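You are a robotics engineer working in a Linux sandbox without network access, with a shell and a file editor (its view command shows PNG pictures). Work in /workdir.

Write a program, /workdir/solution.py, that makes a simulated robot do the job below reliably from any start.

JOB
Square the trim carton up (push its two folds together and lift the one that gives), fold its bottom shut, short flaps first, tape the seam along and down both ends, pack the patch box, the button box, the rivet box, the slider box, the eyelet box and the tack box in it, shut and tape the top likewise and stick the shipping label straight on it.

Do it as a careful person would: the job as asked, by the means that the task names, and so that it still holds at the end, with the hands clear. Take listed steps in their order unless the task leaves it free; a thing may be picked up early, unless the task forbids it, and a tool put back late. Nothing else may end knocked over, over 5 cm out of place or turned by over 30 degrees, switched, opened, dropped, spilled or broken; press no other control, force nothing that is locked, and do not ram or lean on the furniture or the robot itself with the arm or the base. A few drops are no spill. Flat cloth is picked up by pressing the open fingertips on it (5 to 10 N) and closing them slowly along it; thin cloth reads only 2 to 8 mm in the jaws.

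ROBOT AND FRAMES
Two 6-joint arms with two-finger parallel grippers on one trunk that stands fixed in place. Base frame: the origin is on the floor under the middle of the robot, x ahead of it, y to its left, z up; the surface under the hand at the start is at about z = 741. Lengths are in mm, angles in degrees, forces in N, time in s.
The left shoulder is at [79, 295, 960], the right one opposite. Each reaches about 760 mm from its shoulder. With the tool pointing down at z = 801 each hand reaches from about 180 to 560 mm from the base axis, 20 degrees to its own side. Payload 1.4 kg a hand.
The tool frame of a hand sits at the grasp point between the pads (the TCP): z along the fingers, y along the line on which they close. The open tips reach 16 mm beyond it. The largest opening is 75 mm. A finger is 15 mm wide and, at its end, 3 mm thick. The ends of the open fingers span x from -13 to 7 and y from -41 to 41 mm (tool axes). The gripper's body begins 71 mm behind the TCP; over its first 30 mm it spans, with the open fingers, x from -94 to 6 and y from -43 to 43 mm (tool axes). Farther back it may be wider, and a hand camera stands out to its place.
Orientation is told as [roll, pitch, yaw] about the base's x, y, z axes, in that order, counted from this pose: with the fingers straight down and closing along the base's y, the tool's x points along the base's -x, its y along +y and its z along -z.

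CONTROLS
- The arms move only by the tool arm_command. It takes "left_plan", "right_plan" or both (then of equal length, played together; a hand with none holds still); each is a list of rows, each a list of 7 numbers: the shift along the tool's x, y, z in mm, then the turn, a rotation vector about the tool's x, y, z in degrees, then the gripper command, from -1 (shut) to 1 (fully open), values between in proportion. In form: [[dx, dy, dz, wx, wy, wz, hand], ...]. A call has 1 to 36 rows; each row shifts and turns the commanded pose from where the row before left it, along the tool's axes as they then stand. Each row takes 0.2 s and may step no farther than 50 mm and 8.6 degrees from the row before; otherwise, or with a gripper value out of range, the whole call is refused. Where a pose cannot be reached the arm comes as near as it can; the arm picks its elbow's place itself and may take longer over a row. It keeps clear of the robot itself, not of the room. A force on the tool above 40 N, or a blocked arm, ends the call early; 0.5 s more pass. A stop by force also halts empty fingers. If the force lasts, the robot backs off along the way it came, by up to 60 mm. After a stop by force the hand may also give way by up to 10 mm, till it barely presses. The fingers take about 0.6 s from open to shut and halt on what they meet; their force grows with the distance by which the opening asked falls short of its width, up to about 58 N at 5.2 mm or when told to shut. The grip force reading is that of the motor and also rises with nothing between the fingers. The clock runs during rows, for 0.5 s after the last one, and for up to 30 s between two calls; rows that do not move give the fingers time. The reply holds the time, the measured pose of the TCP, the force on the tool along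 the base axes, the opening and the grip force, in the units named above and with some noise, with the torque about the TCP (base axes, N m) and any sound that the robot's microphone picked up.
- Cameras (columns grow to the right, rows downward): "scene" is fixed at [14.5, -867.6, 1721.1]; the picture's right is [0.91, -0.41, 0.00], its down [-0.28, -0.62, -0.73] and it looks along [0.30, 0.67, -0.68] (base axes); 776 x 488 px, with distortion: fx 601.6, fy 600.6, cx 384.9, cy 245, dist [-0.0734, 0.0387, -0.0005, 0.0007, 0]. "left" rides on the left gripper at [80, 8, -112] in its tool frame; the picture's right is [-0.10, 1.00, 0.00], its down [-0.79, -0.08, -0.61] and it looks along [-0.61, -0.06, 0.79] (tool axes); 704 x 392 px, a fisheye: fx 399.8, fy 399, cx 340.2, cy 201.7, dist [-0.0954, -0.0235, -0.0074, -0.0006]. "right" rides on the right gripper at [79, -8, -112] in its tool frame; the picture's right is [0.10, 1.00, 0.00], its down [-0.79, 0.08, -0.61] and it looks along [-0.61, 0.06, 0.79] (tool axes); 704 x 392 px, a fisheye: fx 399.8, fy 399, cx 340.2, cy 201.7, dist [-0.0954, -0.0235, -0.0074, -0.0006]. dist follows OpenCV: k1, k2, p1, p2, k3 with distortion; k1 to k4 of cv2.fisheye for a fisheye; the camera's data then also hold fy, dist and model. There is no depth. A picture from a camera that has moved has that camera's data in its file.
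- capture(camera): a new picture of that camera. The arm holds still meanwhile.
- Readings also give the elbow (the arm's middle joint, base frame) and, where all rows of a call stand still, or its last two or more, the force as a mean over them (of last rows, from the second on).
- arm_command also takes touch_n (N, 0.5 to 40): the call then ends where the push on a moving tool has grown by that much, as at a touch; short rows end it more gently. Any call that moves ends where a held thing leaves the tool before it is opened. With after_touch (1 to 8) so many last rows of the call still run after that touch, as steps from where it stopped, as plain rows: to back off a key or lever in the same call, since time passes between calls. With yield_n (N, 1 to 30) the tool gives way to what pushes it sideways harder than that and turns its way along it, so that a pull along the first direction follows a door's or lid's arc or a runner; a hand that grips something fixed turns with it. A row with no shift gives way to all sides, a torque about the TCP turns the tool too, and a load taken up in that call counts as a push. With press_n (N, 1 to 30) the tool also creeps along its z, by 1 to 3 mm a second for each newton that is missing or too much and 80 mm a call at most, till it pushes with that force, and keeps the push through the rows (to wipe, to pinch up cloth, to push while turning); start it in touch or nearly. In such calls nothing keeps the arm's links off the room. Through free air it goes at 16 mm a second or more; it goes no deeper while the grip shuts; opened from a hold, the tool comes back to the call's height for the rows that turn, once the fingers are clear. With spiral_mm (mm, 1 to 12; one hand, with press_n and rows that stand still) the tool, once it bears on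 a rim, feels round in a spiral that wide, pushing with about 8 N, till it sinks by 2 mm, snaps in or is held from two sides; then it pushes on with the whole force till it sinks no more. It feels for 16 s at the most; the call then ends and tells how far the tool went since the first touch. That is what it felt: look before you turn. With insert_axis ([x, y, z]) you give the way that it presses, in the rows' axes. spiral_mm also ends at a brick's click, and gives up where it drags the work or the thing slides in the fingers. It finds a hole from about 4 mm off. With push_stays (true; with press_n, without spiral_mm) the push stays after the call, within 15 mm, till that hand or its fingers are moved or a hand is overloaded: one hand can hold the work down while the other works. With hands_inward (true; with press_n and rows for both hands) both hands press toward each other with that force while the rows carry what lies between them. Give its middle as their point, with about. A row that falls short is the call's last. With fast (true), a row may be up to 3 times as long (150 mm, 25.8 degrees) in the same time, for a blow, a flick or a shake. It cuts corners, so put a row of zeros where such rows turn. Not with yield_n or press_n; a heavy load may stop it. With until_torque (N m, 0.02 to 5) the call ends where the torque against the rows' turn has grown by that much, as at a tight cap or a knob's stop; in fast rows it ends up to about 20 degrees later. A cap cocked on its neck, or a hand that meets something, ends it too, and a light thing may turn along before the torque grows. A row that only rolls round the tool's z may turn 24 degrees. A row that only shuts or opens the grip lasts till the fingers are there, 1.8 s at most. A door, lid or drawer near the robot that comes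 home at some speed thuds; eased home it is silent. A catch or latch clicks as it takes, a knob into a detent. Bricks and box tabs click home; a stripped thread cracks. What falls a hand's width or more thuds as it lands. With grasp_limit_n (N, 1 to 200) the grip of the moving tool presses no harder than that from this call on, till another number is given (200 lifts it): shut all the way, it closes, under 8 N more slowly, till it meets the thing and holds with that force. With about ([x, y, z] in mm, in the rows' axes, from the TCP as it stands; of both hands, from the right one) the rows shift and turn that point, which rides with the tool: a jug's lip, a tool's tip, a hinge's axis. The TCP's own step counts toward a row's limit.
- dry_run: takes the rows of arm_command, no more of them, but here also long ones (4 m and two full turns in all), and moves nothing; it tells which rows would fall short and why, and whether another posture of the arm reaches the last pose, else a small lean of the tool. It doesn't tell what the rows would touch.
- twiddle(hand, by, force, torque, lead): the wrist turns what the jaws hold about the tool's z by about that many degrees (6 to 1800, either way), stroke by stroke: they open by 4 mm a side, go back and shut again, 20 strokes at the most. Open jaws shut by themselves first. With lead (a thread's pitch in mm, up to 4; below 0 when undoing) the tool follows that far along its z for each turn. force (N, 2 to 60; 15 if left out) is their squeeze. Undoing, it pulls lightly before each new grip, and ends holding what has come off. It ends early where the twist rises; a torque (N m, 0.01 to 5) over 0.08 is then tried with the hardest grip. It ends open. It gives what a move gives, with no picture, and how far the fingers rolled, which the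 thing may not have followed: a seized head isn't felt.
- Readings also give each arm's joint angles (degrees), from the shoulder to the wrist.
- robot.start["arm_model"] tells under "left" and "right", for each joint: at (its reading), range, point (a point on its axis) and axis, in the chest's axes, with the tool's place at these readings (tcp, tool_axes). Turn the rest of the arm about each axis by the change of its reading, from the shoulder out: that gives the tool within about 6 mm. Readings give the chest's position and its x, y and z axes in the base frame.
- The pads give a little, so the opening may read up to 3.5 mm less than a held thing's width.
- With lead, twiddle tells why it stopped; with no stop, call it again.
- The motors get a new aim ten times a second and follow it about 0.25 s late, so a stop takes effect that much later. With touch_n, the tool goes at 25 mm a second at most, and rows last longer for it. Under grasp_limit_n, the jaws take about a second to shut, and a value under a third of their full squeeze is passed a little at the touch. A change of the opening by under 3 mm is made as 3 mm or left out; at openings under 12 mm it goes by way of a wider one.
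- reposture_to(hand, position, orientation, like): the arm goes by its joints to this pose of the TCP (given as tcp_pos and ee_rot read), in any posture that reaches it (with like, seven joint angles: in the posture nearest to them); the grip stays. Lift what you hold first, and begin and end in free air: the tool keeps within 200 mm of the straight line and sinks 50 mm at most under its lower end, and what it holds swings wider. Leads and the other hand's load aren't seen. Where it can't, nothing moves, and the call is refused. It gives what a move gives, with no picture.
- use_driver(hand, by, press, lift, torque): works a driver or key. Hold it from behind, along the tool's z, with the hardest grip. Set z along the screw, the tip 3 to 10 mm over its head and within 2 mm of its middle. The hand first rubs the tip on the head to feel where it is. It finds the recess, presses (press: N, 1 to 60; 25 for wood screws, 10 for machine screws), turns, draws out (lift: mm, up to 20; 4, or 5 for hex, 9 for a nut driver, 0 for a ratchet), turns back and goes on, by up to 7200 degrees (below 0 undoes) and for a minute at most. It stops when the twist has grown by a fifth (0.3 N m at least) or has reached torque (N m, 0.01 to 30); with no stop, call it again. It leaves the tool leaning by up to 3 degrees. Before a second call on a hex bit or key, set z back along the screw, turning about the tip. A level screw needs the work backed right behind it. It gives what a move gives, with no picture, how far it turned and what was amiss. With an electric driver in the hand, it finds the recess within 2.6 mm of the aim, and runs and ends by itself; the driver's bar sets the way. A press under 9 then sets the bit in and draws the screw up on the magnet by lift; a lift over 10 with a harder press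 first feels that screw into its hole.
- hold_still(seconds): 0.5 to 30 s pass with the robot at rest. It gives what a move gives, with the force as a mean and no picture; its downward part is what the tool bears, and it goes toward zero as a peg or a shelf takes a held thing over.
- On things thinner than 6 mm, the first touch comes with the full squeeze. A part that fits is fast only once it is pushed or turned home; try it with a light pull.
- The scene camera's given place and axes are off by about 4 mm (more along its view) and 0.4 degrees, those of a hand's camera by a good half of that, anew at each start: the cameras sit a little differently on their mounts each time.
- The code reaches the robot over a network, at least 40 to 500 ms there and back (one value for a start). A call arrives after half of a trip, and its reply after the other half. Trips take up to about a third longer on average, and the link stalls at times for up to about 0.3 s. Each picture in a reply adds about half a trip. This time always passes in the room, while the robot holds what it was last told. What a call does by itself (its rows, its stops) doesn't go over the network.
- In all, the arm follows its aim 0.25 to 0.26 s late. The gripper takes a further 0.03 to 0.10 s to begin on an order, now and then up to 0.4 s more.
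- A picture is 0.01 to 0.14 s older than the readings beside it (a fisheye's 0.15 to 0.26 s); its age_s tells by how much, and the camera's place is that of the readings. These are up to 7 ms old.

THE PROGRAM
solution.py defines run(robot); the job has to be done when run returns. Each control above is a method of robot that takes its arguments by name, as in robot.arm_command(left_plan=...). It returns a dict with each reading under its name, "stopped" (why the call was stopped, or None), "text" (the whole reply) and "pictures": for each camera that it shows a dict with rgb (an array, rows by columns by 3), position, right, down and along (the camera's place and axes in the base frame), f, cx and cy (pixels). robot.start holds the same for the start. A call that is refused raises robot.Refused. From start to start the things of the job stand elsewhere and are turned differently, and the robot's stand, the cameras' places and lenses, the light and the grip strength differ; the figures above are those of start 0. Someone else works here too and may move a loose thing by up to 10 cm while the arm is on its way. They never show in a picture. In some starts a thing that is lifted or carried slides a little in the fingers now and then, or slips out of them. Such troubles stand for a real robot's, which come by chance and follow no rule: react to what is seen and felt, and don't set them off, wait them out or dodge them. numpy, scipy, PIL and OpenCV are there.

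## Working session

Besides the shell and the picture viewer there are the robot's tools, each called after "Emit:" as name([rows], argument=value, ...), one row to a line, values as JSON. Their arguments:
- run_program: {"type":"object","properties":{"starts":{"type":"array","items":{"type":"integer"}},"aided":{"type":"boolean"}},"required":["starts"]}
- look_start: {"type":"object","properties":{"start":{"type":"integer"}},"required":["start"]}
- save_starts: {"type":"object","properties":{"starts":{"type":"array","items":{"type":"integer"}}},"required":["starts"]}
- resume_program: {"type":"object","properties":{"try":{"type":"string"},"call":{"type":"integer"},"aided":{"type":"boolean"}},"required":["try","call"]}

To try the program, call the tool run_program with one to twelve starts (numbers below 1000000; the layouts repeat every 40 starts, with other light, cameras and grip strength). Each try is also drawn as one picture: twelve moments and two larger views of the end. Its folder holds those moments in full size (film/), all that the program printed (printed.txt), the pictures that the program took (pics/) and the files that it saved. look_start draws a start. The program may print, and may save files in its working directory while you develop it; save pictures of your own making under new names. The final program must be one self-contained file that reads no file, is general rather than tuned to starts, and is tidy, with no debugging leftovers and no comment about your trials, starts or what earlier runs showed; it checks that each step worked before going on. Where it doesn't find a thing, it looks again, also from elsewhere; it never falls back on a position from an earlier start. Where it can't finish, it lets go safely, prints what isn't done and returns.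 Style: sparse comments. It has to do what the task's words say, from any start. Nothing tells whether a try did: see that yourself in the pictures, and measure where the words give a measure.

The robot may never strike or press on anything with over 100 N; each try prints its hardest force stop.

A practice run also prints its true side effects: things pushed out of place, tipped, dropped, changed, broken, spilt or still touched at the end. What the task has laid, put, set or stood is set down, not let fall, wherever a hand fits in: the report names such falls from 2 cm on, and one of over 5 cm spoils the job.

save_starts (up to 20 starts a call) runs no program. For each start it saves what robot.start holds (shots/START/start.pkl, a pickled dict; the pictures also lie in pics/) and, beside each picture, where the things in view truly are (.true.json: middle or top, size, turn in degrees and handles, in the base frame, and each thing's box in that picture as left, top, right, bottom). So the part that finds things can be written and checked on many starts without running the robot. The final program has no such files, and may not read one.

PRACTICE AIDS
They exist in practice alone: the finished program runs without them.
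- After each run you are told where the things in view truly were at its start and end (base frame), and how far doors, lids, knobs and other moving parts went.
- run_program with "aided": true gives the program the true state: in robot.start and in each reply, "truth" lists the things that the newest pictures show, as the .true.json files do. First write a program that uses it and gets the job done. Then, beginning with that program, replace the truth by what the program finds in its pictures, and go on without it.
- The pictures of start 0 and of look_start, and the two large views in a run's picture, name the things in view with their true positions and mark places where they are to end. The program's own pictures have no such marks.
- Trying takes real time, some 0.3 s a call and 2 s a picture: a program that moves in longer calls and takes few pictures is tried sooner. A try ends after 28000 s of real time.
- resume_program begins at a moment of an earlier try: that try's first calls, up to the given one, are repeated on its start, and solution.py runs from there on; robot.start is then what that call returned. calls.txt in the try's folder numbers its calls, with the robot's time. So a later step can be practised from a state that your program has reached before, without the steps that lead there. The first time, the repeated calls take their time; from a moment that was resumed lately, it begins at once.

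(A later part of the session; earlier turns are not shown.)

```bash
cd /workdir && grep -E " shift |nudge|^== |found [0-9]" tmp/mock_3.txt | cut -c1-130; grep -E " shift " runs/088_start3/log.txt; grep -h "fixed0=-" tmp/mock_*.txt | wc -l;  grep  "fixed0=-" tmp/mock_*.txt | head -20
```

```text
#30 patch box found 710,221,759 -60 h36 e 0,0,1 0.0 tilt 0
#30 button box found 416,364,758 39 h34 e 0,0,1 0.0 tilt 0
#30 rivet box found 369,121,756 -10 h30 e 0,0,1 0.0 tilt 0
#30 slider box found 369,206,756 -163 h30 e 0,0,1 0.0 tilt 0
#30 eyelet box found 551,203,755 8 h28 e 0,0,1 0.0 tilt 0
#30 tack box found 584,285,755 -96 h28 e 0,0,1 -0.0 tilt 0
== 0 look the table over: call 30, t=43 (real 1)
#30 shift rivet box left (1, 1, 0, 0) from [369. 121.] to [330. 420.] room 28
#44 shift slider box left (1, -1, 0, 0) from [369. 206.] to [510. 400.] room 20
#57 shift eyelet box left (0, -1, 0, 0) from [551. 203.] to [490. 300.] room 21
== 1 make room for the carton: call 83, t=117 (real 3)
== 2 square the carton up: call 119, t=183 (real 2)
== 3 stand it bottom up: call 135, t=221 (real 1)
== 4 get the tape gun ready: call 149, t=242 (real 0)
== 5 fold the short bottom flaps: call 183, t=292 (real 1)
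== 6 fold the long bottom flaps: call 221, t=350 (real 1)
== 7 tape the bottom: call 283, t=472 (real 2)
== 8 turn the carton over: call 315, t=544 (real 3)
#325 shift tack box left (0, -1, 15, 0) from [584. 285.] to [390. 260.] room 21
#339 shift patch box left (1, 1, 50, 15) from [710. 221.] to [590. 340.] room 8
#353 shift patch box left (1, 1, 25, 15) from [590. 340.] to [590. 300.] room 8
#366 shift patch box left (1, 1, 15, 0) from [590. 300.] to [590. 340.] room 8
#379 shift patch box left (1, 1, 15, 0) from [590. 340.] to [590. 300.] room 8
#393 shift patch box left (1, 1, 15, 0) from [590. 300.] to [590. 340.] room 8
#407 shift patch box left (1, 1, 15, 0) from [590. 340.] to [590. 300.] room 8
#421 shift patch box left (1, 1, 15, 0) from [590. 300.] to [590. 340.] room 8
#30 shift slider box left (1, 1, 0, 0) from [368.2 206. ] to [330. 420.] room 28
#46 shift rivet box left (1, 1, 0, 0) from [369.7 121.8] to [510. 400.] room 24
#61 shift eyelet box left (0, 1, 0, 0) from [547.7 203.5] to [330. 300.] room 24
#328 shift tack box left (1, -1, 0, 0) from [579.5 287.8] to [430. 260.] room 24
#344 shift patch box left (1, -1, 42, 30) from [710.6 219.3] to [530. 300.] room 20
4
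tmp/mock_14.txt:! #86 l:cam-fixed0=-5
tmp/mock_14.txt:! #87 l:cam-fixed0=-6
tmp/mock_14.txt:! #88 l:cam-fixed0=-5
tmp/mock_14.txt:! #89 l:cam-fixed0=-1
```

```bash
cd /workdir/tmp && cat > e2.py <<'E'
from ed import *
between('src/h_boxes.py','        def merit(spot):','    def shift_one(','''        def merit(spot):
            far = norm(spot - V(60, 300))
            return min(np.linalg.norm(others - spot, axis=1).min(), 100) - abs(far - 370) / 6 - max(far - 485, 0) - abs(spot[1] - 380) / 20

        def options(s, how, spot):
            goals = [goal for yaw in range(0, 360, 15) for goal in [box_at(box, spot, yaw)] if apart([goal], arms.room["boxes"]) > 12]
            rooms = [arms.ease(s, approach(box_grip(goal, *how), 70), 7) for goal in goals]
            return [(min(room, self.packing_grip(goal)[0]), (s, how, goal)) for room, goal in zip(rooms, goals) if room > 8]

        plans = []
        for k, (s, how) in enumerate(self.free_grips(box)):
            for spot in sorted((p for p in grid if (not keep_free(p) if s == "left" else norm(p - V(60, -300)) < 660)), key=merit)[:-40:-2]:
                plans += options(s, how, spot)
                if any(room > 8 or k > 3 for room, _ in plans):
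                    return best(plans)
        return best(plans) if plans else None

''')
sub('src/h_boxes.py','''                s, how, goal = plan
                pose''','''                s, how, goal = plan
                note("shift %s %s %s from %s to %s" % (name, s, how, self.boxes[name][0][:2], goal[0][:2]))
                pose''')
E
python3 e2.py && cd .. && A="0 1 2 3 4 5 6 7 8 9 10 11 12 13 14 15 16 17 18 19"; ./allmock.sh "$A"; ./report.sh "$A" 0 | grep "^--" | cut -c1-60; grep -E " shift |nudge" tmp/mock_3.txt
```

```text
-- 0: mock ok, 1178 s (cpu 27)  sh5 400,-95,747 0 room 22
-- 1: mock ok, 1182 s (cpu 28)  sh5 370,-95,747 0 room 22
-- 2: mock ok, 1133 s (cpu 27)  sh3 385,-95,747 0 room 22
-- 3: mock ok, 1175 s (cpu 27)  sh5 400,-95,747 0 room 22
-- 4: mock ok, 1219 s (cpu 26)  sh7 400,-95,747 0 room 22
-- 5: mock ok, 1133 s (cpu 22)  sh3 400,-95,747 0 room 22
-- 6: mock ok, 1174 s (cpu 25)  sh5 385,-95,747 0 room 22
-- 7: mock ok, 1199 s (cpu 26)  sh6 370,-95,747 0 room 22
-- 8: mock ok, 1202 s (cpu 27)  sh5 310,-110,747 0 room 22
-- 9: mock ok, 1180 s (cpu 28)  sh5 385,-95,747 0 room 22
-- 10: mock ok, 1169 s (cpu 28)  sh4 385,-110,747 0 room 25
-- 11: mock ok, 1132 s (cpu 26)  sh3 310,-110,747 0 room 22
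-- 12: mock ok, 1223 s (cpu 28)  sh7 370,-95,747 0 room 21
-- 13: mock ok, 1194 s (cpu 26)  sh5 370,-95,747 0 room 22
-- 14: mock ok, 1191 s (cpu 28)  sh5 310,-110,747 0 room 22
-- 15: mock ok, 1239 s (cpu 29)  sh8 400,-95,747 0 room 22
-- 16: mock ok, 1191 s (cpu 27)  sh5 355,-95,747 0 room 21
-- 17: mock ok, 1186 s (cpu 26)  sh5 400,-95,747 0 room 22
-- 18: mock ok, 1147 s (cpu 24)  sh3 355,-110,747 0 room 24
-- 19: mock ok, 1174 s (cpu 26)  sh5 400,-95,747 0 room 22
#30 shift rivet box left (1, 1, 0, 0) from [369. 121.] to [330. 420.]
#44 shift slider box left (1, -1, 0, 0) from [369. 206.] to [510. 400.]
#57 shift eyelet box left (0, -1, 0, 0) from [551. 203.] to [490. 300.]
#325 shift tack box left (0, -1, 15, 0) from [584. 285.] to [390. 260.]
#339 shift patch box left (1, 1, 50, 15) from [710. 221.] to [330. 320.]
```

```bash
cd /workdir && NOMOCK=1 python3 mk.py t1.py; df -h /workdir | tail -1; du -sh runs
```

```text
/dev/vda        252G  5.9G   76G   8% /
4.2G	runs
```

Emit:
run_program(starts=[20,21,22,23,24,25,26,27,28,29], aided=true)

```text
start 20: the program ran to its end; ended at 1725 s after 885 calls; force stops 0; side effects: tc gun on the floor; picture: runs/092_start20/film.png
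truly, at the start (base frame, mm): trim carton middle [484.0, 25.0, 743.0], turned -105.0 degrees; patch box middle [600.0, 406.0, 758.0], turned -180.0 degrees; trim carton inside top [441.0, 37.0, 829.0], turned -105.0 degrees; button box middle [335.0, 288.0, 757.0], turned 57.0 degrees; rivet box middle [458.0, 455.0, 755.0], turned 175.0 degrees; slider box middle [722.0, 297.0, 755.0], turned -174.0 degrees; eyelet box middle [452.0, 304.0, 754.0], turned 16.0 degrees; tack box middle [591.0, 280.0, 754.0], turned 67.0 degrees; shipping label middle [609.0, -307.0, 815.0], turned -81.0 degrees; trim carton back bottom flap middle [349.0, -114.0, 753.0], turned to 0.0 degrees (shut 90.0, open 0.0); trim carton right bottom flap middle [343.0, -149.0, 746.0], turned to -0.0 degrees (shut 90.0, open 0.0); trim carton front bottom flap middle [394.0, 50.0, 743.0], turned to 0.0 degrees (shut 90.0, open 0.0); trim carton left bottom flap middle [407.0, 83.0, 750.0], turned to 0.0 degrees (shut 90.0, open 0.0); trim carton back wall middle [439.0, -139.0, 753.0], turned to 178.0 degrees (shut 90.0, open 0.0); trim carton right wall middle [430.0, -173.0, 746.0], turned to 2.0 degrees (shut 90.0, open 0.0); trim carton left wall middle [494.0, 59.0, 750.0], turned to 2.0 degrees (shut 90.0, open 0.0)
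truly, at the end (base frame, mm): trim carton middle [460.0, 24.0, 793.0], turned -38.0 degrees; shipping label middle [609.0, -307.0, 815.0], turned -81.0 degrees; trim carton left top flap middle [348.0, 4.0, 836.0], turned to 94.9 degrees (shut 90.0, open 0.0); trim carton left wall middle [313.0, 30.0, 793.0], turned to 87.7 degrees (shut 90.0, open 0.0); trim carton front top flap middle [433.0, -9.0, 844.0], turned to 90.4 degrees (shut 90.0, open 0.0); trim carton back top flap middle [384.0, -82.0, 844.0], turned to 90.4 degrees (shut 90.0, open 0.0); trim carton right top flap middle [470.0, -96.0, 836.0], turned to 96.0 degrees (shut 90.0, open 0.0); trim carton back wall middle [357.0, -116.0, 793.0], turned to 92.3 degrees (shut 90.0, open 0.0); spool dish middle [385.0, -950.0, 745.0], turned -90.0 degrees; trim carton right wall middle [504.0, -121.0, 793.0], turned to 87.7 degrees (shut 90.0, open 0.0)
truly, parts that move: trim carton back bottom flap turns from 90 (shut) to 0 (open) degrees: 0 at the start, 0 to 90.5 on the way, 90 at the end; trim carton right bottom flap turns from 90 (shut) to 0 (open) degrees: -0 at the start, -0 to 160 on the way, 91.2 at the end; trim carton front bottom flap turns from 90 (shut) to 0 (open) degrees: 0 at the start, -1.1 to 90.5 on the way, 90 at the end; trim carton left bottom flap turns from 90 (shut) to 0 (open) degrees: 0 at the start, 0 to 168 on the way, 94.7 at the end; trim carton back wall turns from 90 (shut) to 0 (open) degrees: 178 at the start, 45 to 178 on the way, 92.3 at the end; trim carton right wall turns from 90 (shut) to 0 (open) degrees: 2 at the start, 2 to 135 on the way, 87.7 at the end; trim carton left wall turns from 90 (shut) to 0 (open) degrees: 2 at the start, 2 to 135 on the way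, 87.7 at the end; trim carton back top flap turns from 90 (shut) to 0 (open) degrees: 0 at the start, -1.7 to 90.4 on the way, 90.4 at the end

start 21: the program ran to its end; ended at 817 s after 453 calls; force stops 0; side effects: none; picture: runs/092_start21/film.png
truly, at the start (base frame, mm): trim carton middle [407.0, -54.0, 743.0], turned -78.0 degrees; patch box middle [707.0, 342.0, 758.0], turned 56.0 degrees; trim carton inside top [363.0, -63.0, 829.0], turned -78.0 degrees; button box middle [399.0, 181.0, 757.0], turned -58.0 degrees; rivet box middle [512.0, 215.0, 755.0], turned -110.0 degrees; slider box middle [602.0, 207.0, 755.0], turned -64.0 degrees; eyelet box middle [695.0, -37.0, 754.0], turned 0.0 degrees; tack box middle [362.0, 320.0, 754.0], turned 60.0 degrees; shipping label middle [588.0, -416.0, 815.0], turned -83.0 degrees; trim carton back bottom flap middle [350.0, -239.0, 753.0], turned to 0.0 degrees (shut 90.0, open 0.0); trim carton back wall middle [442.0, -220.0, 753.0], turned to 178.0 degrees (shut 90.0, open 0.0); red tape gun middle [579.0, -584.0, 769.0], turned -6.0 degrees; trim carton back top flap middle [534.0, -201.0, 753.0], turned to 0.0 degrees (shut 90.0, open 0.0); label feeder middle [649.0, -409.0, 777.0], turned -83.0 degrees
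truly, at the end (base frame, mm): trim carton middle [475.0, 9.0, 793.0], turned -105.0 degrees; patch box middle [426.0, 19.0, 763.0], turned -103.0 degrees; trim carton inside top [391.0, 32.0, 749.0], turned -105.0 degrees; button box middle [362.0, 38.0, 762.0], turned -105.0 degrees; rivet box middle [423.0, 21.0, 796.0], turned 75.0 degrees; slider box middle [361.0, 38.0, 794.0], turned -105.0 degrees; eyelet box middle [695.0, -37.0, 754.0], turned 0.0 degrees; tack box middle [362.0, 320.0, 754.0], turned 60.0 degrees; shipping label middle [588.0, -416.0, 815.0], turned -83.0 degrees; trim carton back top flap middle [305.0, 49.0, 887.0], turned to -0.6 degrees (shut 90.0, open 0.0); trim carton right top flap middle [358.0, -89.0, 883.0], turned to -0.2 degrees (shut 90.0, open 0.0); trim carton left top flap middle [422.0, 145.0, 883.0], turned to 1.2 degrees (shut 90.0, open 0.0); trim carton back wall middle [306.0, 49.0, 793.0], turned to 92.3 degrees (shut 90.0, open 0.0); trim carton right wall middle [358.0, -89.0, 793.0], turned to 87.7 degrees (shut 90.0, open 0.0); trim carton front top flap middle [474.0, 9.0, 887.0], turned to 0.8 degrees (shut 90.0, open 0.0); trim carton left wall middle [423.0, 146.0, 793.0], turned to 87.7 degrees (shut 90.0, open 0.0)
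truly, parts that move: trim carton back bottom flap turns from 90 (shut) to 0 (open) degrees: 0 at the start, 0 to 90.5 on the way, 90.3 at the end; trim carton back wall turns from 90 (shut) to 0 (open) degrees: 178 at the start, 45 to 178 on the way, 92.3 at the end; trim carton back top flap turns from 90 (shut) to 0 (open) degrees: 0 at the start, -0.8 to 2.2 on the way, -0.6 at the end; trim carton left bottom flap turns from 90 (shut) to 0 (open) degrees: 0 at the start, 0 to 168.2 on the way, 94.2 at the end; trim carton front bottom flap turns from 90 (shut) to 0 (open) degrees: 0 at the start, -0.5 to 90.5 on the way, 90.3 at the end; trim carton left wall turns from 90 (shut) to 0 (open) degrees: 2 at the start, 2 to 135 on the way, 87.7 at the end; trim carton left top flap turns from 90 (shut) to 0 (open) degrees: 0 at the start, 0 to 1.7 on the way, 1.2 at the end; trim carton front top flap turns from 90 (shut) to 0 (open) degrees: 0 at the start, 0 to 3.7 on the way, 0.8 at the end

start 22: the program ran to its end; ended at 886 s after 420 calls; force stops 0; side effects: none; picture: runs/092_start22/film.png
truly, at the start (base frame, mm): trim carton middle [351.0, 40.0, 743.0], turned -108.0 degrees; patch box middle [509.0, 376.0, 758.0], turned -151.0 degrees; trim carton inside top [309.0, 54.0, 829.0], turned -108.0 degrees; button box middle [219.0, 426.0, 757.0], turned -101.0 degrees; rivet box middle [273.0, 282.0, 755.0], turned -153.0 degrees; slider box middle [375.0, 470.0, 755.0], turned 63.0 degrees; eyelet box middle [475.0, 259.0, 754.0], turned -130.0 degrees; tack box middle [391.0, 335.0, 754.0], turned -129.0 degrees; shipping label middle [442.0, -306.0, 815.0], turned -90.0 degrees; trim carton back bottom flap middle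 [210.0, -93.0, 753.0], turned to 0.0 degrees (shut 90.0, open 0.0); trim carton front bottom flap middle [262.0, 69.0, 743.0], turned to 0.0 degrees (shut 90.0, open 0.0); trim carton back wall middle [299.0, -122.0, 753.0], turned to 178.0 degrees (shut 90.0, open 0.0); trim carton left bottom flap middle [276.0, 101.0, 750.0], turned to 0.0 degrees (shut 90.0, open 0.0); trim carton left wall middle [362.0, 74.0, 750.0], turned to 2.0 degrees (shut 90.0, open 0.0); trim carton right bottom flap middle [203.0, -128.0, 746.0], turned to -0.0 degrees (shut 90.0, open 0.0); trim carton right wall middle [288.0, -155.0, 746.0], turned to 2.0 degrees (shut 90.0, open 0.0)
truly, at the end (base frame, mm): trim carton middle [351.0, 40.0, 743.0], turned -108.0 degrees; patch box middle [509.0, 376.0, 758.0], turned -151.0 degrees; trim carton inside top [309.0, 54.0, 829.0], turned -108.0 degrees; button box middle [219.0, 426.0, 757.0], turned -101.0 degrees; rivet box middle [273.0, 282.0, 755.0], turned -153.0 degrees; slider box middle [375.0, 470.0, 755.0], turned 63.0 degrees; eyelet box middle [475.0, 259.0, 754.0], turned -130.0 degrees; tack box middle [391.0, 335.0, 754.0], turned -129.0 degrees; shipping label middle [442.0, -306.0, 815.0], turned -90.0 degrees; trim carton back wall middle [299.0, -122.0, 753.0], turned to 178.0 degrees (shut 90.0, open 0.0); trim carton right wall middle [288.0, -155.0, 746.0], turned to 2.0 degrees (shut 90.0, open 0.0); trim carton back bottom flap middle [210.0, -93.0, 753.0], turned to 0.0 degrees (shut 90.0, open 0.0); trim carton back top flap middle [389.0, -150.0, 753.0], turned to 0.0 degrees (shut 90.0, open 0.0); trim carton right bottom flap middle [203.0, -128.0, 746.0], turned to -0.0 degrees (shut 90.0, open 0.0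); trim carton right top flap middle [374.0, -182.0, 746.0], turned to -0.0 degrees (shut 90.0, open 0.0); trim carton front bottom flap middle [262.0, 69.0, 743.0], turned to 0.0 degrees (shut 90.0, open 0.0)
truly, parts that move: trim carton back bottom flap turns from 90 (shut) to 0 (open) degrees: 0 at the start, 0 to 0 on the way, 0 at the end; trim carton front bottom flap turns from 90 (shut) to 0 (open) degrees: 0 at the start, 0 to 0 on the way, 0 at the end; trim carton back wall turns from 90 (shut) to 0 (open) degrees: 178 at the start, 178 to 178 on the way, 178 at the end; trim carton left bottom flap turns from 90 (shut) to 0 (open) degrees: 0 at the start, 0 to 0 on the way, 0 at the end; trim carton left wall turns from 90 (shut) to 0 (open) degrees: 2 at the start, 2 to 2 on the way, 2 at the end; trim carton right bottom flap turns from 90 (shut) to 0 (open) degrees: -0 at the start, -0 to -0 on the way, -0 at the end; trim carton right wall turns from 90 (shut) to 0 (open) degrees: 2 at the start, 2 to 2 on the way, 2 at the end; trim carton back top flap turns from 90 (shut) to 0 (open) degrees: 0 at the start, 0 to 0 on the way, 0 at the end

start 23: the program ran to its end; ended at 1480 s after 722 calls; force stops 0; side effects: none; picture: runs/092_start23/film.png
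truly, at the start (base frame, mm): trim carton middle [460.0, -61.0, 743.0], turned -72.0 degrees; patch box middle [503.0, 221.0, 758.0], turned -41.0 degrees; trim carton inside top [418.0, -74.0, 829.0], turned -72.0 degrees; button box middle [357.0, 200.0, 757.0], turned -105.0 degrees; rivet box middle [670.0, 300.0, 755.0], turned -25.0 degrees; slider box middle [331.0, 340.0, 755.0], turned 25.0 degrees; eyelet box middle [462.0, 351.0, 754.0], turned -170.0 degrees; tack box middle [631.0, 195.0, 754.0], turned 17.0 degrees; shipping label middle [540.0, -406.0, 815.0], turned -89.0 degrees; trim carton left bottom flap middle [364.0, -55.0, 750.0], turned to 0.0 degrees (shut 90.0, open 0.0); trim carton front bottom flap middle [371.0, -89.0, 743.0], turned to 0.0 degrees (shut 90.0, open 0.0); trim carton left wall middle [449.0, -27.0, 750.0], turned to 2.0 degrees (shut 90.0, open 0.0); trim carton back bottom flap middle [422.0, -251.0, 753.0], turned to 0.0 degrees (shut 90.0, open 0.0); trim carton left top flap middle [535.0, 0.0, 750.0], turned to 0.0 degrees (shut 90.0, open 0.0); trim carton front top flap middle [549.0, -32.0, 743.0], turned to 0.0 degrees (shut 90.0, open 0.0); trim carton right bottom flap middle [437.0, -284.0, 746.0], turned to -0.0 degrees (shut 90.0, open 0.0)
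truly, at the end (base frame, mm): trim carton middle [506.0, -17.0, 793.0], turned -104.0 degrees; shipping label middle [376.0, 8.0, 846.0], turned -14.0 degrees; trim carton right top flap middle [400.0, -75.0, 836.0], turned to 95.9 degrees (shut 90.0, open 0.0); trim carton back top flap middle [378.0, 9.0, 844.0], turned to 90.3 degrees (shut 90.0, open 0.0); trim carton left top flap middle [442.0, 77.0, 837.0], turned to 94.8 degrees (shut 90.0, open 0.0); trim carton right wall middle [391.0, -117.0, 793.0], turned to 87.7 degrees (shut 90.0, open 0.0); trim carton back wall middle [336.0, 19.0, 793.0], turned to 92.3 degrees (shut 90.0, open 0.0); trim carton left wall middle [450.0, 119.0, 793.0], turned to 87.7 degrees (shut 90.0, open 0.0); trim carton front top flap middle [464.0, -6.0, 844.0], turned to 90.3 degrees (shut 90.0, open 0.0); trim carton front bottom flap middle [464.0, -6.0, 743.0], turned to 90.0 degrees (shut 90.0, open 0.0)
truly, parts that move: trim carton left bottom flap turns from 90 (shut) to 0 (open) degrees: 0 at the start, 0 to 164.7 on the way, 92.8 at the end; trim carton front bottom flap turns from 90 (shut) to 0 (open) degrees: 0 at the start, -0.6 to 90.5 on the way, 90 at the end; trim carton left wall turns from 90 (shut) to 0 (open) degrees: 2 at the start, 2 to 135 on the way, 87.7 at the end; trim carton back bottom flap turns from 90 (shut) to 0 (open) degrees: 0 at the start, 0 to 90.5 on the way, 90 at the end; trim carton left top flap turns from 90 (shut) to 0 (open) degrees: 0 at the start, 0 to 162.3 on the way, 94.8 at the end; trim carton front top flap turns from 90 (shut) to 0 (open) degrees: 0 at the start, 0 to 90.4 on the way, 90.3 at the end; trim carton right bottom flap turns from 90 (shut) to 0 (open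) degrees: -0 at the start, -0 to 159.1 on the way, 93.1 at the end; trim carton back wall turns from 90 (shut) to 0 (open) degrees: 178 at the start, 45 to 178 on the way, 92.3 at the end

start 24: the program ran to its end; ended at 1716 s after 779 calls; force stops 0; side effects: none; picture: runs/092_start24/film.png
truly, at the start (base frame, mm): trim carton middle [444.0, -103.0, 743.0], turned -91.0 degrees; patch box middle [391.0, 174.0, 758.0], turned -150.0 degrees; trim carton inside top [399.0, -103.0, 829.0], turned -91.0 degrees; button box middle [543.0, 339.0, 757.0], turned 177.0 degrees; rivet box middle [368.0, 309.0, 755.0], turned -6.0 degrees; slider box middle [553.0, 167.0, 755.0], turned 70.0 degrees; eyelet box middle [625.0, -3.0, 754.0], turned 176.0 degrees; tack box middle [638.0, -121.0, 754.0], turned 151.0 degrees; shipping label middle [486.0, -451.0, 815.0], turned -95.0 degrees; trim carton front bottom flap middle [350.0, -102.0, 743.0], turned to 0.0 degrees (shut 90.0, open 0.0); trim carton left bottom flap middle [354.0, -67.0, 750.0], turned to 0.0 degrees (shut 90.0, open 0.0); trim carton back bottom flap middle [348.0, -272.0, 753.0], turned to 0.0 degrees (shut 90.0, open 0.0); trim carton right bottom flap middle [352.0, -307.0, 746.0], turned to -0.0 degrees (shut 90.0, open 0.0); trim carton left wall middle [444.0, -68.0, 750.0], turned to 2.0 degrees (shut 90.0, open 0.0); trim carton back wall middle [442.0, -273.0, 753.0], turned to 178.0 degrees (shut 90.0, open 0.0); trim carton right wall middle [442.0, -308.0, 746.0], turned to 2.0 degrees (shut 90.0, open 0.0)
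truly, at the end (base frame, mm): trim carton middle [504.0, -17.0, 793.0], turned -105.0 degrees; shipping label middle [372.0, 11.0, 846.0], turned -15.0 degrees; trim carton right top flap middle [398.0, -74.0, 836.0], turned to 95.5 degrees (shut 90.0, open 0.0); trim carton back top flap middle [377.0, 10.0, 844.0], turned to 90.3 degrees (shut 90.0, open 0.0); trim carton left top flap middle [441.0, 78.0, 835.0], turned to 96.5 degrees (shut 90.0, open 0.0); trim carton right wall middle [389.0, -116.0, 793.0], turned to 87.7 degrees (shut 90.0, open 0.0); trim carton back wall middle [335.0, 21.0, 793.0], turned to 92.3 degrees (shut 90.0, open 0.0); trim carton front top flap middle [463.0, -6.0, 844.0], turned to 90.3 degrees (shut 90.0, open 0.0); trim carton left wall middle [450.0, 120.0, 793.0], turned to 87.7 degrees (shut 90.0, open 0.0); trim carton front bottom flap middle [463.0, -6.0, 743.0], turned to 90.0 degrees (shut 90.0, open 0.0)
truly, parts that move: trim carton front bottom flap turns from 90 (shut) to 0 (open) degrees: 0 at the start, -0.9 to 90.4 on the way, 90 at the end; trim carton left bottom flap turns from 90 (shut) to 0 (open) degrees: 0 at the start, 0 to 161.5 on the way, 91.8 at the end; trim carton back bottom flap turns from 90 (shut) to 0 (open) degrees: 0 at the start, 0 to 90.5 on the way, 90 at the end; trim carton right bottom flap turns from 90 (shut) to 0 (open) degrees: -0 at the start, -0 to 161.7 on the way, 94.5 at the end; trim carton left wall turns from 90 (shut) to 0 (open) degrees: 2 at the start, 2 to 135 on the way, 87.7 at the end; trim carton back wall turns from 90 (shut) to 0 (open) degrees: 178 at the start, 45 to 178 on the way, 92.3 at the end; trim carton right wall turns from 90 (shut) to 0 (open)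 degrees: 2 at the start, 2 to 135 on the way, 87.7 at the end; trim carton left top flap turns from 90 (shut) to 0 (open) degrees: 0 at the start, 0 to 163.1 on the way, 96.5 at the end

start 25: the program ran to its end; ended at 1435 s after 784 calls; force stops 0; side effects: none; picture: runs/092_start25/film.png
truly, at the start (base frame, mm): trim carton middle [405.0, 69.0, 743.0], turned -64.0 degrees; patch box middle [658.0, 414.0, 758.0], turned -2.0 degrees; trim carton inside top [365.0, 50.0, 829.0], turned -64.0 degrees; button box middle [369.0, 289.0, 757.0], turned -88.0 degrees; rivet box middle [364.0, 493.0, 755.0], turned -153.0 degrees; slider box middle [489.0, 301.0, 755.0], turned -87.0 degrees; eyelet box middle [424.0, 394.0, 754.0], turned 47.0 degrees; tack box middle [283.0, 299.0, 754.0], turned -55.0 degrees; shipping label middle [547.0, -315.0, 815.0], turned -83.0 degrees; trim carton front bottom flap middle [321.0, 29.0, 743.0], turned to 0.0 degrees (shut 90.0, open 0.0); trim carton left bottom flap middle [309.0, 62.0, 750.0], turned to 0.0 degrees (shut 90.0, open 0.0); trim carton back bottom flap middle [395.0, -124.0, 753.0], turned to 0.0 degrees (shut 90.0, open 0.0); trim carton left wall middle [390.0, 101.0, 750.0], turned to 2.0 degrees (shut 90.0, open 0.0); trim carton back wall middle [479.0, -84.0, 753.0], turned to 178.0 degrees (shut 90.0, open 0.0); trim carton left top flap middle [471.0, 140.0, 750.0], turned to 0.0 degrees (shut 90.0, open 0.0); trim carton front top flap middle [490.0, 110.0, 743.0], turned to 0.0 degrees (shut 90.0, open 0.0)
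truly, at the end (base frame, mm): trim carton middle [506.0, -19.0, 793.0], turned -105.0 degrees; shipping label middle [376.0, 8.0, 847.0], turned -15.0 degrees; trim carton right top flap middle [399.0, -76.0, 835.0], turned to 97.1 degrees (shut 90.0, open 0.0); trim carton back top flap middle [378.0, 8.0, 844.0], turned to 90.3 degrees (shut 90.0, open 0.0); trim carton right wall middle [390.0, -118.0, 793.0], turned to 87.7 degrees (shut 90.0, open 0.0); trim carton left top flap middle [443.0, 76.0, 837.0], turned to 93.7 degrees (shut 90.0, open 0.0); trim carton back wall middle [337.0, 19.0, 793.0], turned to 92.3 degrees (shut 90.0, open 0.0); trim carton front top flap middle [464.0, -8.0, 844.0], turned to 90.3 degrees (shut 90.0, open 0.0); trim carton left wall middle [452.0, 118.0, 793.0], turned to 87.7 degrees (shut 90.0, open 0.0)
truly, parts that move: trim carton front bottom flap turns from 90 (shut) to 0 (open) degrees: 0 at the start, -1.4 to 90.5 on the way, 90 at the end; trim carton left bottom flap turns from 90 (shut) to 0 (open) degrees: 0 at the start, 0 to 171.2 on the way, 95.7 at the end; trim carton back bottom flap turns from 90 (shut) to 0 (open) degrees: 0 at the start, 0 to 90.5 on the way, 90 at the end; trim carton left wall turns from 90 (shut) to 0 (open) degrees: 2 at the start, 2 to 135 on the way, 87.7 at the end; trim carton back wall turns from 90 (shut) to 0 (open) degrees: 178 at the start, 45 to 178 on the way, 92.3 at the end; trim carton left top flap turns from 90 (shut) to 0 (open) degrees: 0 at the start, 0 to 162.3 on the way, 93.7 at the end; trim carton front top flap turns from 90 (shut) to 0 (open) degrees: 0 at the start, 0 to 90.4 on the way, 90.3 at the end; trim carton back top flap turns from 90 (shut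) to 0 (open) degrees: 0 at the start, -1.1 to 90.5 on the way, 90.3 at the end

start 26: the program ran to its end; ended at 1190 s after 526 calls; force stops 0; side effects: none; picture: runs/092_start26/film.png
truly, at the start (base frame, mm): trim carton middle [329.0, -57.0, 743.0], turned -92.0 degrees; patch box middle [499.0, 194.0, 758.0], turned -75.0 degrees; trim carton inside top [284.0, -55.0, 829.0], turned -92.0 degrees; button box middle [372.0, 200.0, 757.0], turned -105.0 degrees; rivet box middle [266.0, 307.0, 755.0], turned -115.0 degrees; slider box middle [270.0, 142.0, 756.0], turned -19.0 degrees; eyelet box middle [442.0, 280.0, 754.0], turned 96.0 degrees; tack box middle [556.0, -178.0, 755.0], turned -2.0 degrees; shipping label middle [568.0, -332.0, 815.0], turned -114.0 degrees; trim carton left wall middle [330.0, -22.0, 750.0], turned to 2.0 degrees (shut 90.0, open 0.0); trim carton back wall middle [322.0, -227.0, 753.0], turned to 178.0 degrees (shut 90.0, open 0.0); trim carton left bottom flap middle [240.0, -19.0, 750.0], turned to 0.0 degrees (shut 90.0, open 0.0); trim carton back bottom flap middle [228.0, -223.0, 753.0], turned to 0.0 degrees (shut 90.0, open 0.0); trim carton front bottom flap middle [235.0, -54.0, 743.0], turned to 0.0 degrees (shut 90.0, open 0.0); trim carton right wall middle [321.0, -262.0, 746.0], turned to 2.0 degrees (shut 90.0, open 0.0); trim carton left top flap middle [420.0, -26.0, 750.0], turned to 0.0 degrees (shut 90.0, open 0.0)
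truly, at the end (base frame, mm): trim carton middle [349.0, -122.0, 877.0], turned -35.0 degrees; patch box middle [371.0, 299.0, 758.0], turned 75.0 degrees; trim carton inside top [398.0, -51.0, 922.0], turned -35.0 degrees; button box middle [369.0, 462.0, 757.0], turned 120.0 degrees; rivet box middle [266.0, 307.0, 755.0], turned -115.0 degrees; slider box middle [429.0, 380.0, 755.0], turned -90.0 degrees; eyelet box middle [492.0, 298.0, 754.0], turned 90.0 degrees; tack box middle [491.0, 462.0, 754.0], turned -61.0 degrees; shipping label middle [568.0, -332.0, 815.0], turned -114.0 degrees; trim carton left bottom flap middle [335.0, -9.0, 916.0], turned to 100.8 degrees (shut 90.0, open 0.0); trim carton left wall middle [301.0, 16.0, 877.0], turned to 87.7 degrees (shut 90.0, open 0.0); trim carton back bottom flap middle [429.0, -19.0, 928.0], turned to 90.4 degrees (shut 90.0, open 0.0); red tape gun middle [306.0, -642.0, 767.0], turned 101.0 degrees; trim carton front bottom flap middle [374.0, -87.0, 928.0], turned to 90.5 degrees (shut 90.0, open 0.0); trim carton back wall middle [453.0, 17.0, 877.0], turned to 92.3 degrees (shut 90.0, open 0.0); trim carton left top flap middle [302.0, 16.0, 788.0], turned to 1.1 degrees (shut 90.0, open 0.0)
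truly, parts that move: trim carton left wall turns from 90 (shut) to 0 (open) degrees: 2 at the start, 2 to 135 on the way, 87.7 at the end; trim carton back wall turns from 90 (shut) to 0 (open) degrees: 178 at the start, 45 to 178 on the way, 92.3 at the end; trim carton left bottom flap turns from 90 (shut) to 0 (open) degrees: 0 at the start, 0 to 169.2 on the way, 100.8 at the end; trim carton back bottom flap turns from 90 (shut) to 0 (open) degrees: 0 at the start, -3.5 to 90.5 on the way, 90.4 at the end; trim carton front bottom flap turns from 90 (shut) to 0 (open) degrees: 0 at the start, -0.6 to 90.5 on the way, 90.5 at the end; trim carton right wall turns from 90 (shut) to 0 (open) degrees: 2 at the start, 2 to 135 on the way, 87.7 at the end; trim carton left top flap turns from 90 (shut) to 0 (open) degrees: 0 at the start, 0 to 1.2 on the way, 1.1 at the end; trim carton front top flap turns from 90 (shut) to 0 (open) degrees: 0 at the start, 0 to 2.2 on the way, 1 at the end

start 27: the program ran to its end; ended at 1442 s after 735 calls; force stops 0; side effects: none; picture: runs/092_start27/film.png
truly, at the start (base frame, mm): trim carton middle [358.0, -94.0, 743.0], turned -97.0 degrees; patch box middle [630.0, 1.0, 759.0], turned -123.0 degrees; trim carton inside top [313.0, -89.0, 829.0], turned -97.0 degrees; button box middle [591.0, 176.0, 757.0], turned 175.0 degrees; rivet box middle [543.0, 350.0, 755.0], turned 138.0 degrees; slider box middle [363.0, 131.0, 755.0], turned 74.0 degrees; eyelet box middle [480.0, 169.0, 754.0], turned -88.0 degrees; tack box middle [634.0, -105.0, 754.0], turned -122.0 degrees; shipping label middle [522.0, -450.0, 815.0], turned -93.0 degrees; trim carton back wall middle [338.0, -263.0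, 753.0], turned to 178.0 degrees (shut 90.0, open 0.0); trim carton back top flap middle [431.0, -273.0, 753.0], turned to 0.0 degrees (shut 90.0, open 0.0); trim carton back bottom flap middle [245.0, -252.0, 753.0], turned to 0.0 degrees (shut 90.0, open 0.0); trim carton left wall middle [362.0, -59.0, 750.0], turned to 2.0 degrees (shut 90.0, open 0.0); trim carton front top flap middle [451.0, -105.0, 743.0], turned to 0.0 degrees (shut 90.0, open 0.0); trim carton front bottom flap middle [264.0, -83.0, 743.0], turned to 0.0 degrees (shut 90.0, open 0.0); trim carton left top flap middle [451.0, -69.0, 750.0], turned to 0.0 degrees (shut 90.0, open 0.0)
truly, at the end (base frame, mm): trim carton middle [506.0, -18.0, 793.0], turned -104.0 degrees; shipping label middle [371.0, 8.0, 846.0], turned -16.0 degrees; trim carton right top flap middle [400.0, -76.0, 836.0], turned to 94.9 degrees (shut 90.0, open 0.0); trim carton back top flap middle [378.0, 8.0, 844.0], turned to 90.3 degrees (shut 90.0, open 0.0); trim carton left top flap middle [441.0, 76.0, 837.0], turned to 93.6 degrees (shut 90.0, open 0.0); trim carton right wall middle [392.0, -118.0, 793.0], turned to 87.7 degrees (shut 90.0, open 0.0); trim carton back wall middle [336.0, 18.0, 793.0], turned to 92.3 degrees (shut 90.0, open 0.0); trim carton front top flap middle [464.0, -7.0, 844.0], turned to 90.2 degrees (shut 90.0, open 0.0); trim carton left wall middle [450.0, 119.0, 793.0], turned to 87.7 degrees (shut 90.0, open 0.0); trim carton front bottom flap middle [464.0, -7.0, 743.0], turned to 90.0 degrees (shut 90.0, open 0.0)
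truly, parts that move: trim carton back wall turns from 90 (shut) to 0 (open) degrees: 178 at the start, 45 to 178 on the way, 92.3 at the end; trim carton back top flap turns from 90 (shut) to 0 (open) degrees: 0 at the start, -1.1 to 90.4 on the way, 90.3 at the end; trim carton back bottom flap turns from 90 (shut) to 0 (open) degrees: 0 at the start, 0 to 90.5 on the way, 90 at the end; trim carton left wall turns from 90 (shut) to 0 (open) degrees: 2 at the start, 2 to 135 on the way, 87.7 at the end; trim carton front top flap turns from 90 (shut) to 0 (open) degrees: 0 at the start, 0 to 90.3 on the way, 90.2 at the end; trim carton front bottom flap turns from 90 (shut) to 0 (open) degrees: 0 at the start, -0.7 to 90.4 on the way, 90 at the end; trim carton left top flap turns from 90 (shut) to 0 (open) degrees: 0 at the start, 0 to 161.6 on the way, 93.6 at the end; trim carton left bottom flap turns from 90 (shut) to 0 (open) degrees: 0 at the start, 0 to 165.9 on the way, 93.1 at the end

start 28: the program ran to its end; ended at 1570 s after 708 calls; force stops 0; side effects: none; picture: runs/092_start28/film.png
truly, at the start (base frame, mm): trim carton middle [425.0, -25.0, 743.0], turned -90.0 degrees; patch box middle [588.0, 268.0, 758.0], turned 47.0 degrees; trim carton inside top [380.0, -25.0, 829.0], turned -90.0 degrees; button box middle [306.0, 362.0, 757.0], turned -8.0 degrees; rivet box middle [419.0, 371.0, 755.0], turned 21.0 degrees; slider box middle [433.0, 172.0, 755.0], turned 129.0 degrees; eyelet box middle [612.0, 160.0, 754.0], turned 173.0 degrees; tack box middle [327.0, 160.0, 754.0], turned 177.0 degrees; shipping label middle [500.0, -415.0, 815.0], turned -90.0 degrees; trim carton front bottom flap middle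 [331.0, -25.0, 743.0], turned to 0.0 degrees (shut 90.0, open 0.0); trim carton back bottom flap middle [331.0, -195.0, 753.0], turned to 0.0 degrees (shut 90.0, open 0.0); trim carton left bottom flap middle [335.0, 10.0, 750.0], turned to 0.0 degrees (shut 90.0, open 0.0); trim carton right bottom flap middle [335.0, -230.0, 746.0], turned to -0.0 degrees (shut 90.0, open 0.0); trim carton back wall middle [425.0, -195.0, 753.0], turned to 178.0 degrees (shut 90.0, open 0.0); trim carton left wall middle [425.0, 10.0, 750.0], turned to 2.0 degrees (shut 90.0, open 0.0); trim carton right wall middle [425.0, -230.0, 746.0], turned to 2.0 degrees (shut 90.0, open 0.0)
truly, at the end (base frame, mm): trim carton middle [505.0, -16.0, 793.0], turned -103.0 degrees; shipping label middle [375.0, 8.0, 846.0], turned -14.0 degrees; trim carton right top flap middle [400.0, -76.0, 836.0], turned to 95.5 degrees (shut 90.0, open 0.0); trim carton back top flap middle [376.0, 7.0, 844.0], turned to 90.3 degrees (shut 90.0, open 0.0); trim carton left top flap middle [439.0, 77.0, 835.0], turned to 96.6 degrees (shut 90.0, open 0.0); trim carton right wall middle [392.0, -118.0, 793.0], turned to 87.7 degrees (shut 90.0, open 0.0); trim carton back wall middle [334.0, 17.0, 793.0], turned to 92.3 degrees (shut 90.0, open 0.0); trim carton front top flap middle [463.0, -6.0, 844.0], turned to 90.3 degrees (shut 90.0, open 0.0); trim carton left wall middle [447.0, 119.0, 793.0], turned to 87.7 degrees (shut 90.0, open 0.0); trim carton front bottom flap middle [462.0, -6.0, 743.0], turned to 90.0 degrees (shut 90.0, open 0.0)
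truly, parts that move: trim carton front bottom flap turns from 90 (shut) to 0 (open) degrees: 0 at the start, -1.4 to 90.5 on the way, 90 at the end; trim carton back bottom flap turns from 90 (shut) to 0 (open) degrees: 0 at the start, -0.1 to 90.5 on the way, 90 at the end; trim carton left bottom flap turns from 90 (shut) to 0 (open) degrees: 0 at the start, 0 to 165.1 on the way, 93.5 at the end; trim carton right bottom flap turns from 90 (shut) to 0 (open) degrees: -0 at the start, -0 to 161.3 on the way, 94.1 at the end; trim carton back wall turns from 90 (shut) to 0 (open) degrees: 178 at the start, 45 to 178 on the way, 92.3 at the end; trim carton left wall turns from 90 (shut) to 0 (open) degrees: 2 at the start, 2 to 135 on the way, 87.7 at the end; trim carton right wall turns from 90 (shut) to 0 (open) degrees: 2 at the start, 2 to 135 on the way, 87.7 at the end; trim carton front top flap turns from 90 (shut) to 0 (open) degrees: 0 at the start, 0 to 90.4 on the way, 90.3 at the end

start 29: the program ran to its end; ended at 2071 s after 908 calls; force stops 0; side effects: none; picture: runs/092_start29/film.png
truly, at the start (base frame, mm): trim carton middle [404.0, -153.0, 743.0], turned -57.0 degrees; patch box middle [639.0, 219.0, 758.0], turned 32.0 degrees; trim carton inside top [366.0, -177.0, 829.0], turned -57.0 degrees; button box middle [277.0, 50.0, 758.0], turned 147.0 degrees; rivet box middle [398.0, 147.0, 755.0], turned -39.0 degrees; slider box middle [400.0, 60.0, 755.0], turned -149.0 degrees; eyelet box middle [616.0, 110.0, 754.0], turned 171.0 degrees; tack box middle [440.0, 312.0, 754.0], turned 123.0 degrees; shipping label middle [643.0, -555.0, 815.0], turned -51.0 degrees; trim carton left bottom flap middle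 [309.0, -172.0, 750.0], turned to 0.0 degrees (shut 90.0, open 0.0); trim carton front bottom flap middle [325.0, -204.0, 743.0], turned to 0.0 degrees (shut 90.0, open 0.0); trim carton left wall middle [385.0, -124.0, 750.0], turned to 2.0 degrees (shut 90.0, open 0.0); trim carton left top flap middle [460.0, -75.0, 750.0], turned to 0.0 degrees (shut 90.0, open 0.0); trim carton front top flap middle [483.0, -102.0, 743.0], turned to 0.0 degrees (shut 90.0, open 0.0); trim carton back bottom flap middle [417.0, -347.0, 753.0], turned to 0.0 degrees (shut 90.0, open 0.0); trim carton back wall middle [496.0, -296.0, 753.0], turned to 178.0 degrees (shut 90.0, open 0.0)
truly, at the end (base frame, mm): trim carton middle [363.0, -129.0, 877.0], turned -31.0 degrees; patch box middle [639.0, 219.0, 758.0], turned 32.0 degrees; trim carton inside top [407.0, -54.0, 922.0], turned -31.0 degrees; button box middle [349.0, 358.0, 757.0], turned 165.0 degrees; rivet box middle [530.0, 361.0, 755.0], turned -74.0 degrees; slider box middle [270.0, 301.0, 755.0], turned 121.0 degrees; eyelet box middle [552.0, 282.0, 754.0], turned -90.0 degrees; tack box middle [440.0, 312.0, 754.0], turned 123.0 degrees; shipping label middle [643.0, -555.0, 815.0], turned -51.0 degrees; trim carton left bottom flap middle [341.0, -17.0, 919.0], turned to 96.6 degrees (shut 90.0, open 0.0); trim carton left wall middle [305.0, 7.0, 877.0], turned to 87.7 degrees (shut 90.0, open 0.0); trim carton back bottom flap middle [435.0, -20.0, 928.0], turned to 90.5 degrees (shut 90.0, open 0.0); trim carton back wall middle [457.0, 17.0, 877.0], turned to 92.3 degrees (shut 90.0, open 0.0); trim carton front bottom flap middle [385.0, -91.0, 928.0], turned to 90.4 degrees (shut 90.0, open 0.0);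 trim carton left top flap middle [305.0, 7.0, 788.0], turned to 0.2 degrees (shut 90.0, open 0.0); trim carton right bottom flap middle [479.0, -95.0, 918.0], turned to 98.5 degrees (shut 90.0, open 0.0)
truly, parts that move: trim carton left bottom flap turns from 90 (shut) to 0 (open) degrees: 0 at the start, 0 to 163.4 on the way, 96.6 at the end; trim carton front bottom flap turns from 90 (shut) to 0 (open) degrees: 0 at the start, -0.7 to 90.4 on the way, 90.4 at the end; trim carton left wall turns from 90 (shut) to 0 (open) degrees: 2 at the start, 2 to 135 on the way, 87.7 at the end; trim carton left top flap turns from 90 (shut) to 0 (open) degrees: 0 at the start, 0 to 0.3 on the way, 0.2 at the end; trim carton front top flap turns from 90 (shut) to 0 (open) degrees: 0 at the start, 0 to 3.4 on the way, 0.7 at the end; trim carton back bottom flap turns from 90 (shut) to 0 (open) degrees: 0 at the start, 0 to 90.5 on the way, 90.5 at the end; trim carton back wall turns from 90 (shut) to 0 (open) degrees: 178 at the start, 45 to 178 on the way, 92.3 at the end; trim carton back top flap turns from 90 (shut) to 0 (open) degrees: 0 at the start, -0.2 to 1.6 on the way, 0.8 at the end
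```

```bash
cd /workdir; W=170 N=40 ./sm.sh 092 | grep -v WARN | awk '!/^--/{k=$0; sub(/^ *[A-Z]* ?#[0-9]+/,"",k); if (k==p) next; p=k} {print}'
```

```text
-- 092_start20: == 16 fold the long top flaps: call 629, t=1237 (real 87)
#128 TROUBLE the carton is not to be seen stand_on_its_top>bring>carry>watch:1449
#134 TROUBLE the carton is not to be seen recover>watch:1449
  STOP #185 stopped in row 1 (right hand): the held thing left the tool
  SHORT #268 right row 2 (row 2: the arm would meet the robot's body; short by 6.0 mm and 0.0 degrees)
#268 TROUBLE an arm was stopped tape>run_tape>roll>go>play:385
  SHORT #271 right row 1 (row 1: the arm would meet the robot's body; short by 12.0 mm and 1.0 degrees)
  KEY #318 heard snap, rip
  SHORT #399 left  row 1 (row 1: the arm can't take that pose from this posture; short by 0.0 mm and 3.0 degrees)
  SHORT #665 right row 1 (row 1: the arm would meet the robot's body; short by 6.0 mm and 2.0 degrees)
#665 TROUBLE an arm was stopped tape>run_tape>roll>go>play:385
  SHORT #668 right row 1 (row 1: the arm would meet the robot's body; short by 14.0 mm and 1.0 degrees)
  KEY #670 heard snap, thud
#705 TROUBLE the tape gun is not to be seen recover>look_for_gun>look_for:1430 sup -6,-91,182
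#741 TROUBLE the tape gun is not to be seen recover>look_for_gun>look_for:1430 sup -6,-89,185
#777 TROUBLE the tape gun is not to be seen recover>look_for_gun>look_for:1430 sup -8,-88,207
#813 TROUBLE the tape gun is not to be seen recover>look_for_gun>look_for:1430 sup -6,-89,195
#849 TROUBLE the tape gun is not to be seen recover>look_for_gun>look_for:1430 sup -7,-88,203
#885 TROUBLE the tape gun is not to be seen recover>look_for_gun>look_for:1430 sup -6,-89,197
FAILED #885 tape the top: the tape gun is not to be seen
-- 092_start21: == 12 pack the slider box: call 435, t=795 (real 33)
  STOP #165 stopped in row 4 (right hand): the held thing left the tool
  STOP #169 stopped in row 3 (right hand): the held thing left the tool
#435 TROUBLE the eyelet box cannot be reached pack:2097
FAILED #453 pack the eyelet box: the eyelet box cannot be reached
-- 092_start22: 
#60 TROUBLE the button box is not to be seen survey>look_for_box>look_for:1430 sup 28,-9,368
#120 TROUBLE the button box is not to be seen survey>look_for_box>look_for:1430 sup 28,-9,362
#180 TROUBLE the button box is not to be seen survey>look_for_box>look_for:1430 sup 29,-8,362
#240 TROUBLE the button box is not to be seen survey>look_for_box>look_for:1430 sup 28,-9,361
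#300 TROUBLE the button box is not to be seen survey>look_for_box>look_for:1430 sup 28,-10,361
#360 TROUBLE the button box is not to be seen survey>look_for_box>look_for:1430 sup 28,-9,358
#420 TROUBLE the button box is not to be seen survey>look_for_box>look_for:1430 sup 29,-8,359
FAILED #420 look the table over: the button box is not to be seen
-- 092_start23: == 20 press the label down: call 716, t=1467 (real 66)
#37 TROUBLE the button box lies otherwise than planned for make_room>clear_work_area>shift_one>pick>grasp:1932
  STOP #199 stopped in row 3 (right hand): the held thing left the tool
#404 TROUBLE the rivet box lies otherwise than planned for pack>free>shift_one>pick>grasp:1932
  KEY #618 heard rip, snap, rip
  KEY #619 heard snap, rip
-- 092_start24: == 20 press the label down: call 773, t=1702 (real 55)
  STOP #568 stopped in row 3 (right hand): the held thing left the tool
-- 092_start25: == 20 press the label down: call 778, t=1424 (real 53)
  STOP #282 stopped in row 2 (right hand): the held thing left the tool
  SHORT #694 right row 1 (row 1: the arm can't take that pose from this posture; short by 0.0 mm and 3.0 degrees)
-- 092_start26: == 6 fold the long bottom flaps: call 262, t=570 (real 87)
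  STOP #209 stopped in row 3 (right hand): the held thing left the tool
  KEY #299 heard snap, rip
  STOP #310 stopped in row 35 (right hand): the held thing left the tool
  KEY #310 heard thud
#310 TROUBLE a held thing slipped out of the fingers tape>put_gun>travel>play:383
#346 TROUBLE the tape gun is not to be seen recover>look_for_gun>look_for:1430 sup 7,-31,114
#382 TROUBLE the tape gun is not to be seen recover>look_for_gun>look_for:1430 sup 9,-39,180
#418 TROUBLE the tape gun is not to be seen recover>look_for_gun>look_for:1430 sup 6,-30,115
#454 TROUBLE the tape gun is not to be seen recover>look_for_gun>look_for:1430 sup 4,-45,93
#490 TROUBLE the tape gun is not to be seen recover>look_for_gun>look_for:1430 sup 9,-40,182
#526 TROUBLE the tape gun is not to be seen recover>look_for_gun>look_for:1430 sup 10,-39,181
FAILED #526 tape the bottom: the tape gun is not to be seen
-- 092_start27: == 20 press the label down: call 729, t=1429 (real 57)
#65 TROUBLE the button box is not where it was make_room>clear_work_area>shift_one>pick>grasp>see_box:1908
  STOP #233 stopped in row 4 (right hand): the held thing left the tool
-- 092_start28: == 20 press the label down: call 702, t=1556 (real 65)
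-- 092_start29: == 6 fold the long bottom flaps: call 644, t=1435 (real 89)
#99 TROUBLE the eyelet box is not where it was make_room>clear_work_area>free>nudge>leave_box>see_box:1908
  STOP #201 stopped in row 3 (right hand): the held thing left the tool
#201 TROUBLE a held thing slipped out of the fingers make_room>clear_work_area>shift_one>pick>go>play:383
  STOP #692 stopped in row 35 (right hand): the held thing left the tool
  KEY #692 heard thud
#692 TROUBLE a held thing slipped out of the fingers tape>put_gun>travel>play:383
#728 TROUBLE the tape gun is not to be seen recover>look_for_gun>look_for:1430 sup 5,-48,176
#764 TROUBLE the tape gun is not to be seen recover>look_for_gun>look_for:1430 sup 6,-49,127
#800 TROUBLE the tape gun is not to be seen recover>look_for_gun>look_for:1430 sup 4,-51,169
#836 TROUBLE the tape gun is not to be seen recover>look_for_gun>look_for:1430 sup 4,-52,151
#872 TROUBLE the tape gun is not to be seen recover>look_for_gun>look_for:1430 sup 4,-50,166
#908 TROUBLE the tape gun is not to be seen recover>look_for_gun>look_for:1430 sup 4,-52,153
FAILED #908 tape the bottom: the tape gun is not to be seen
```

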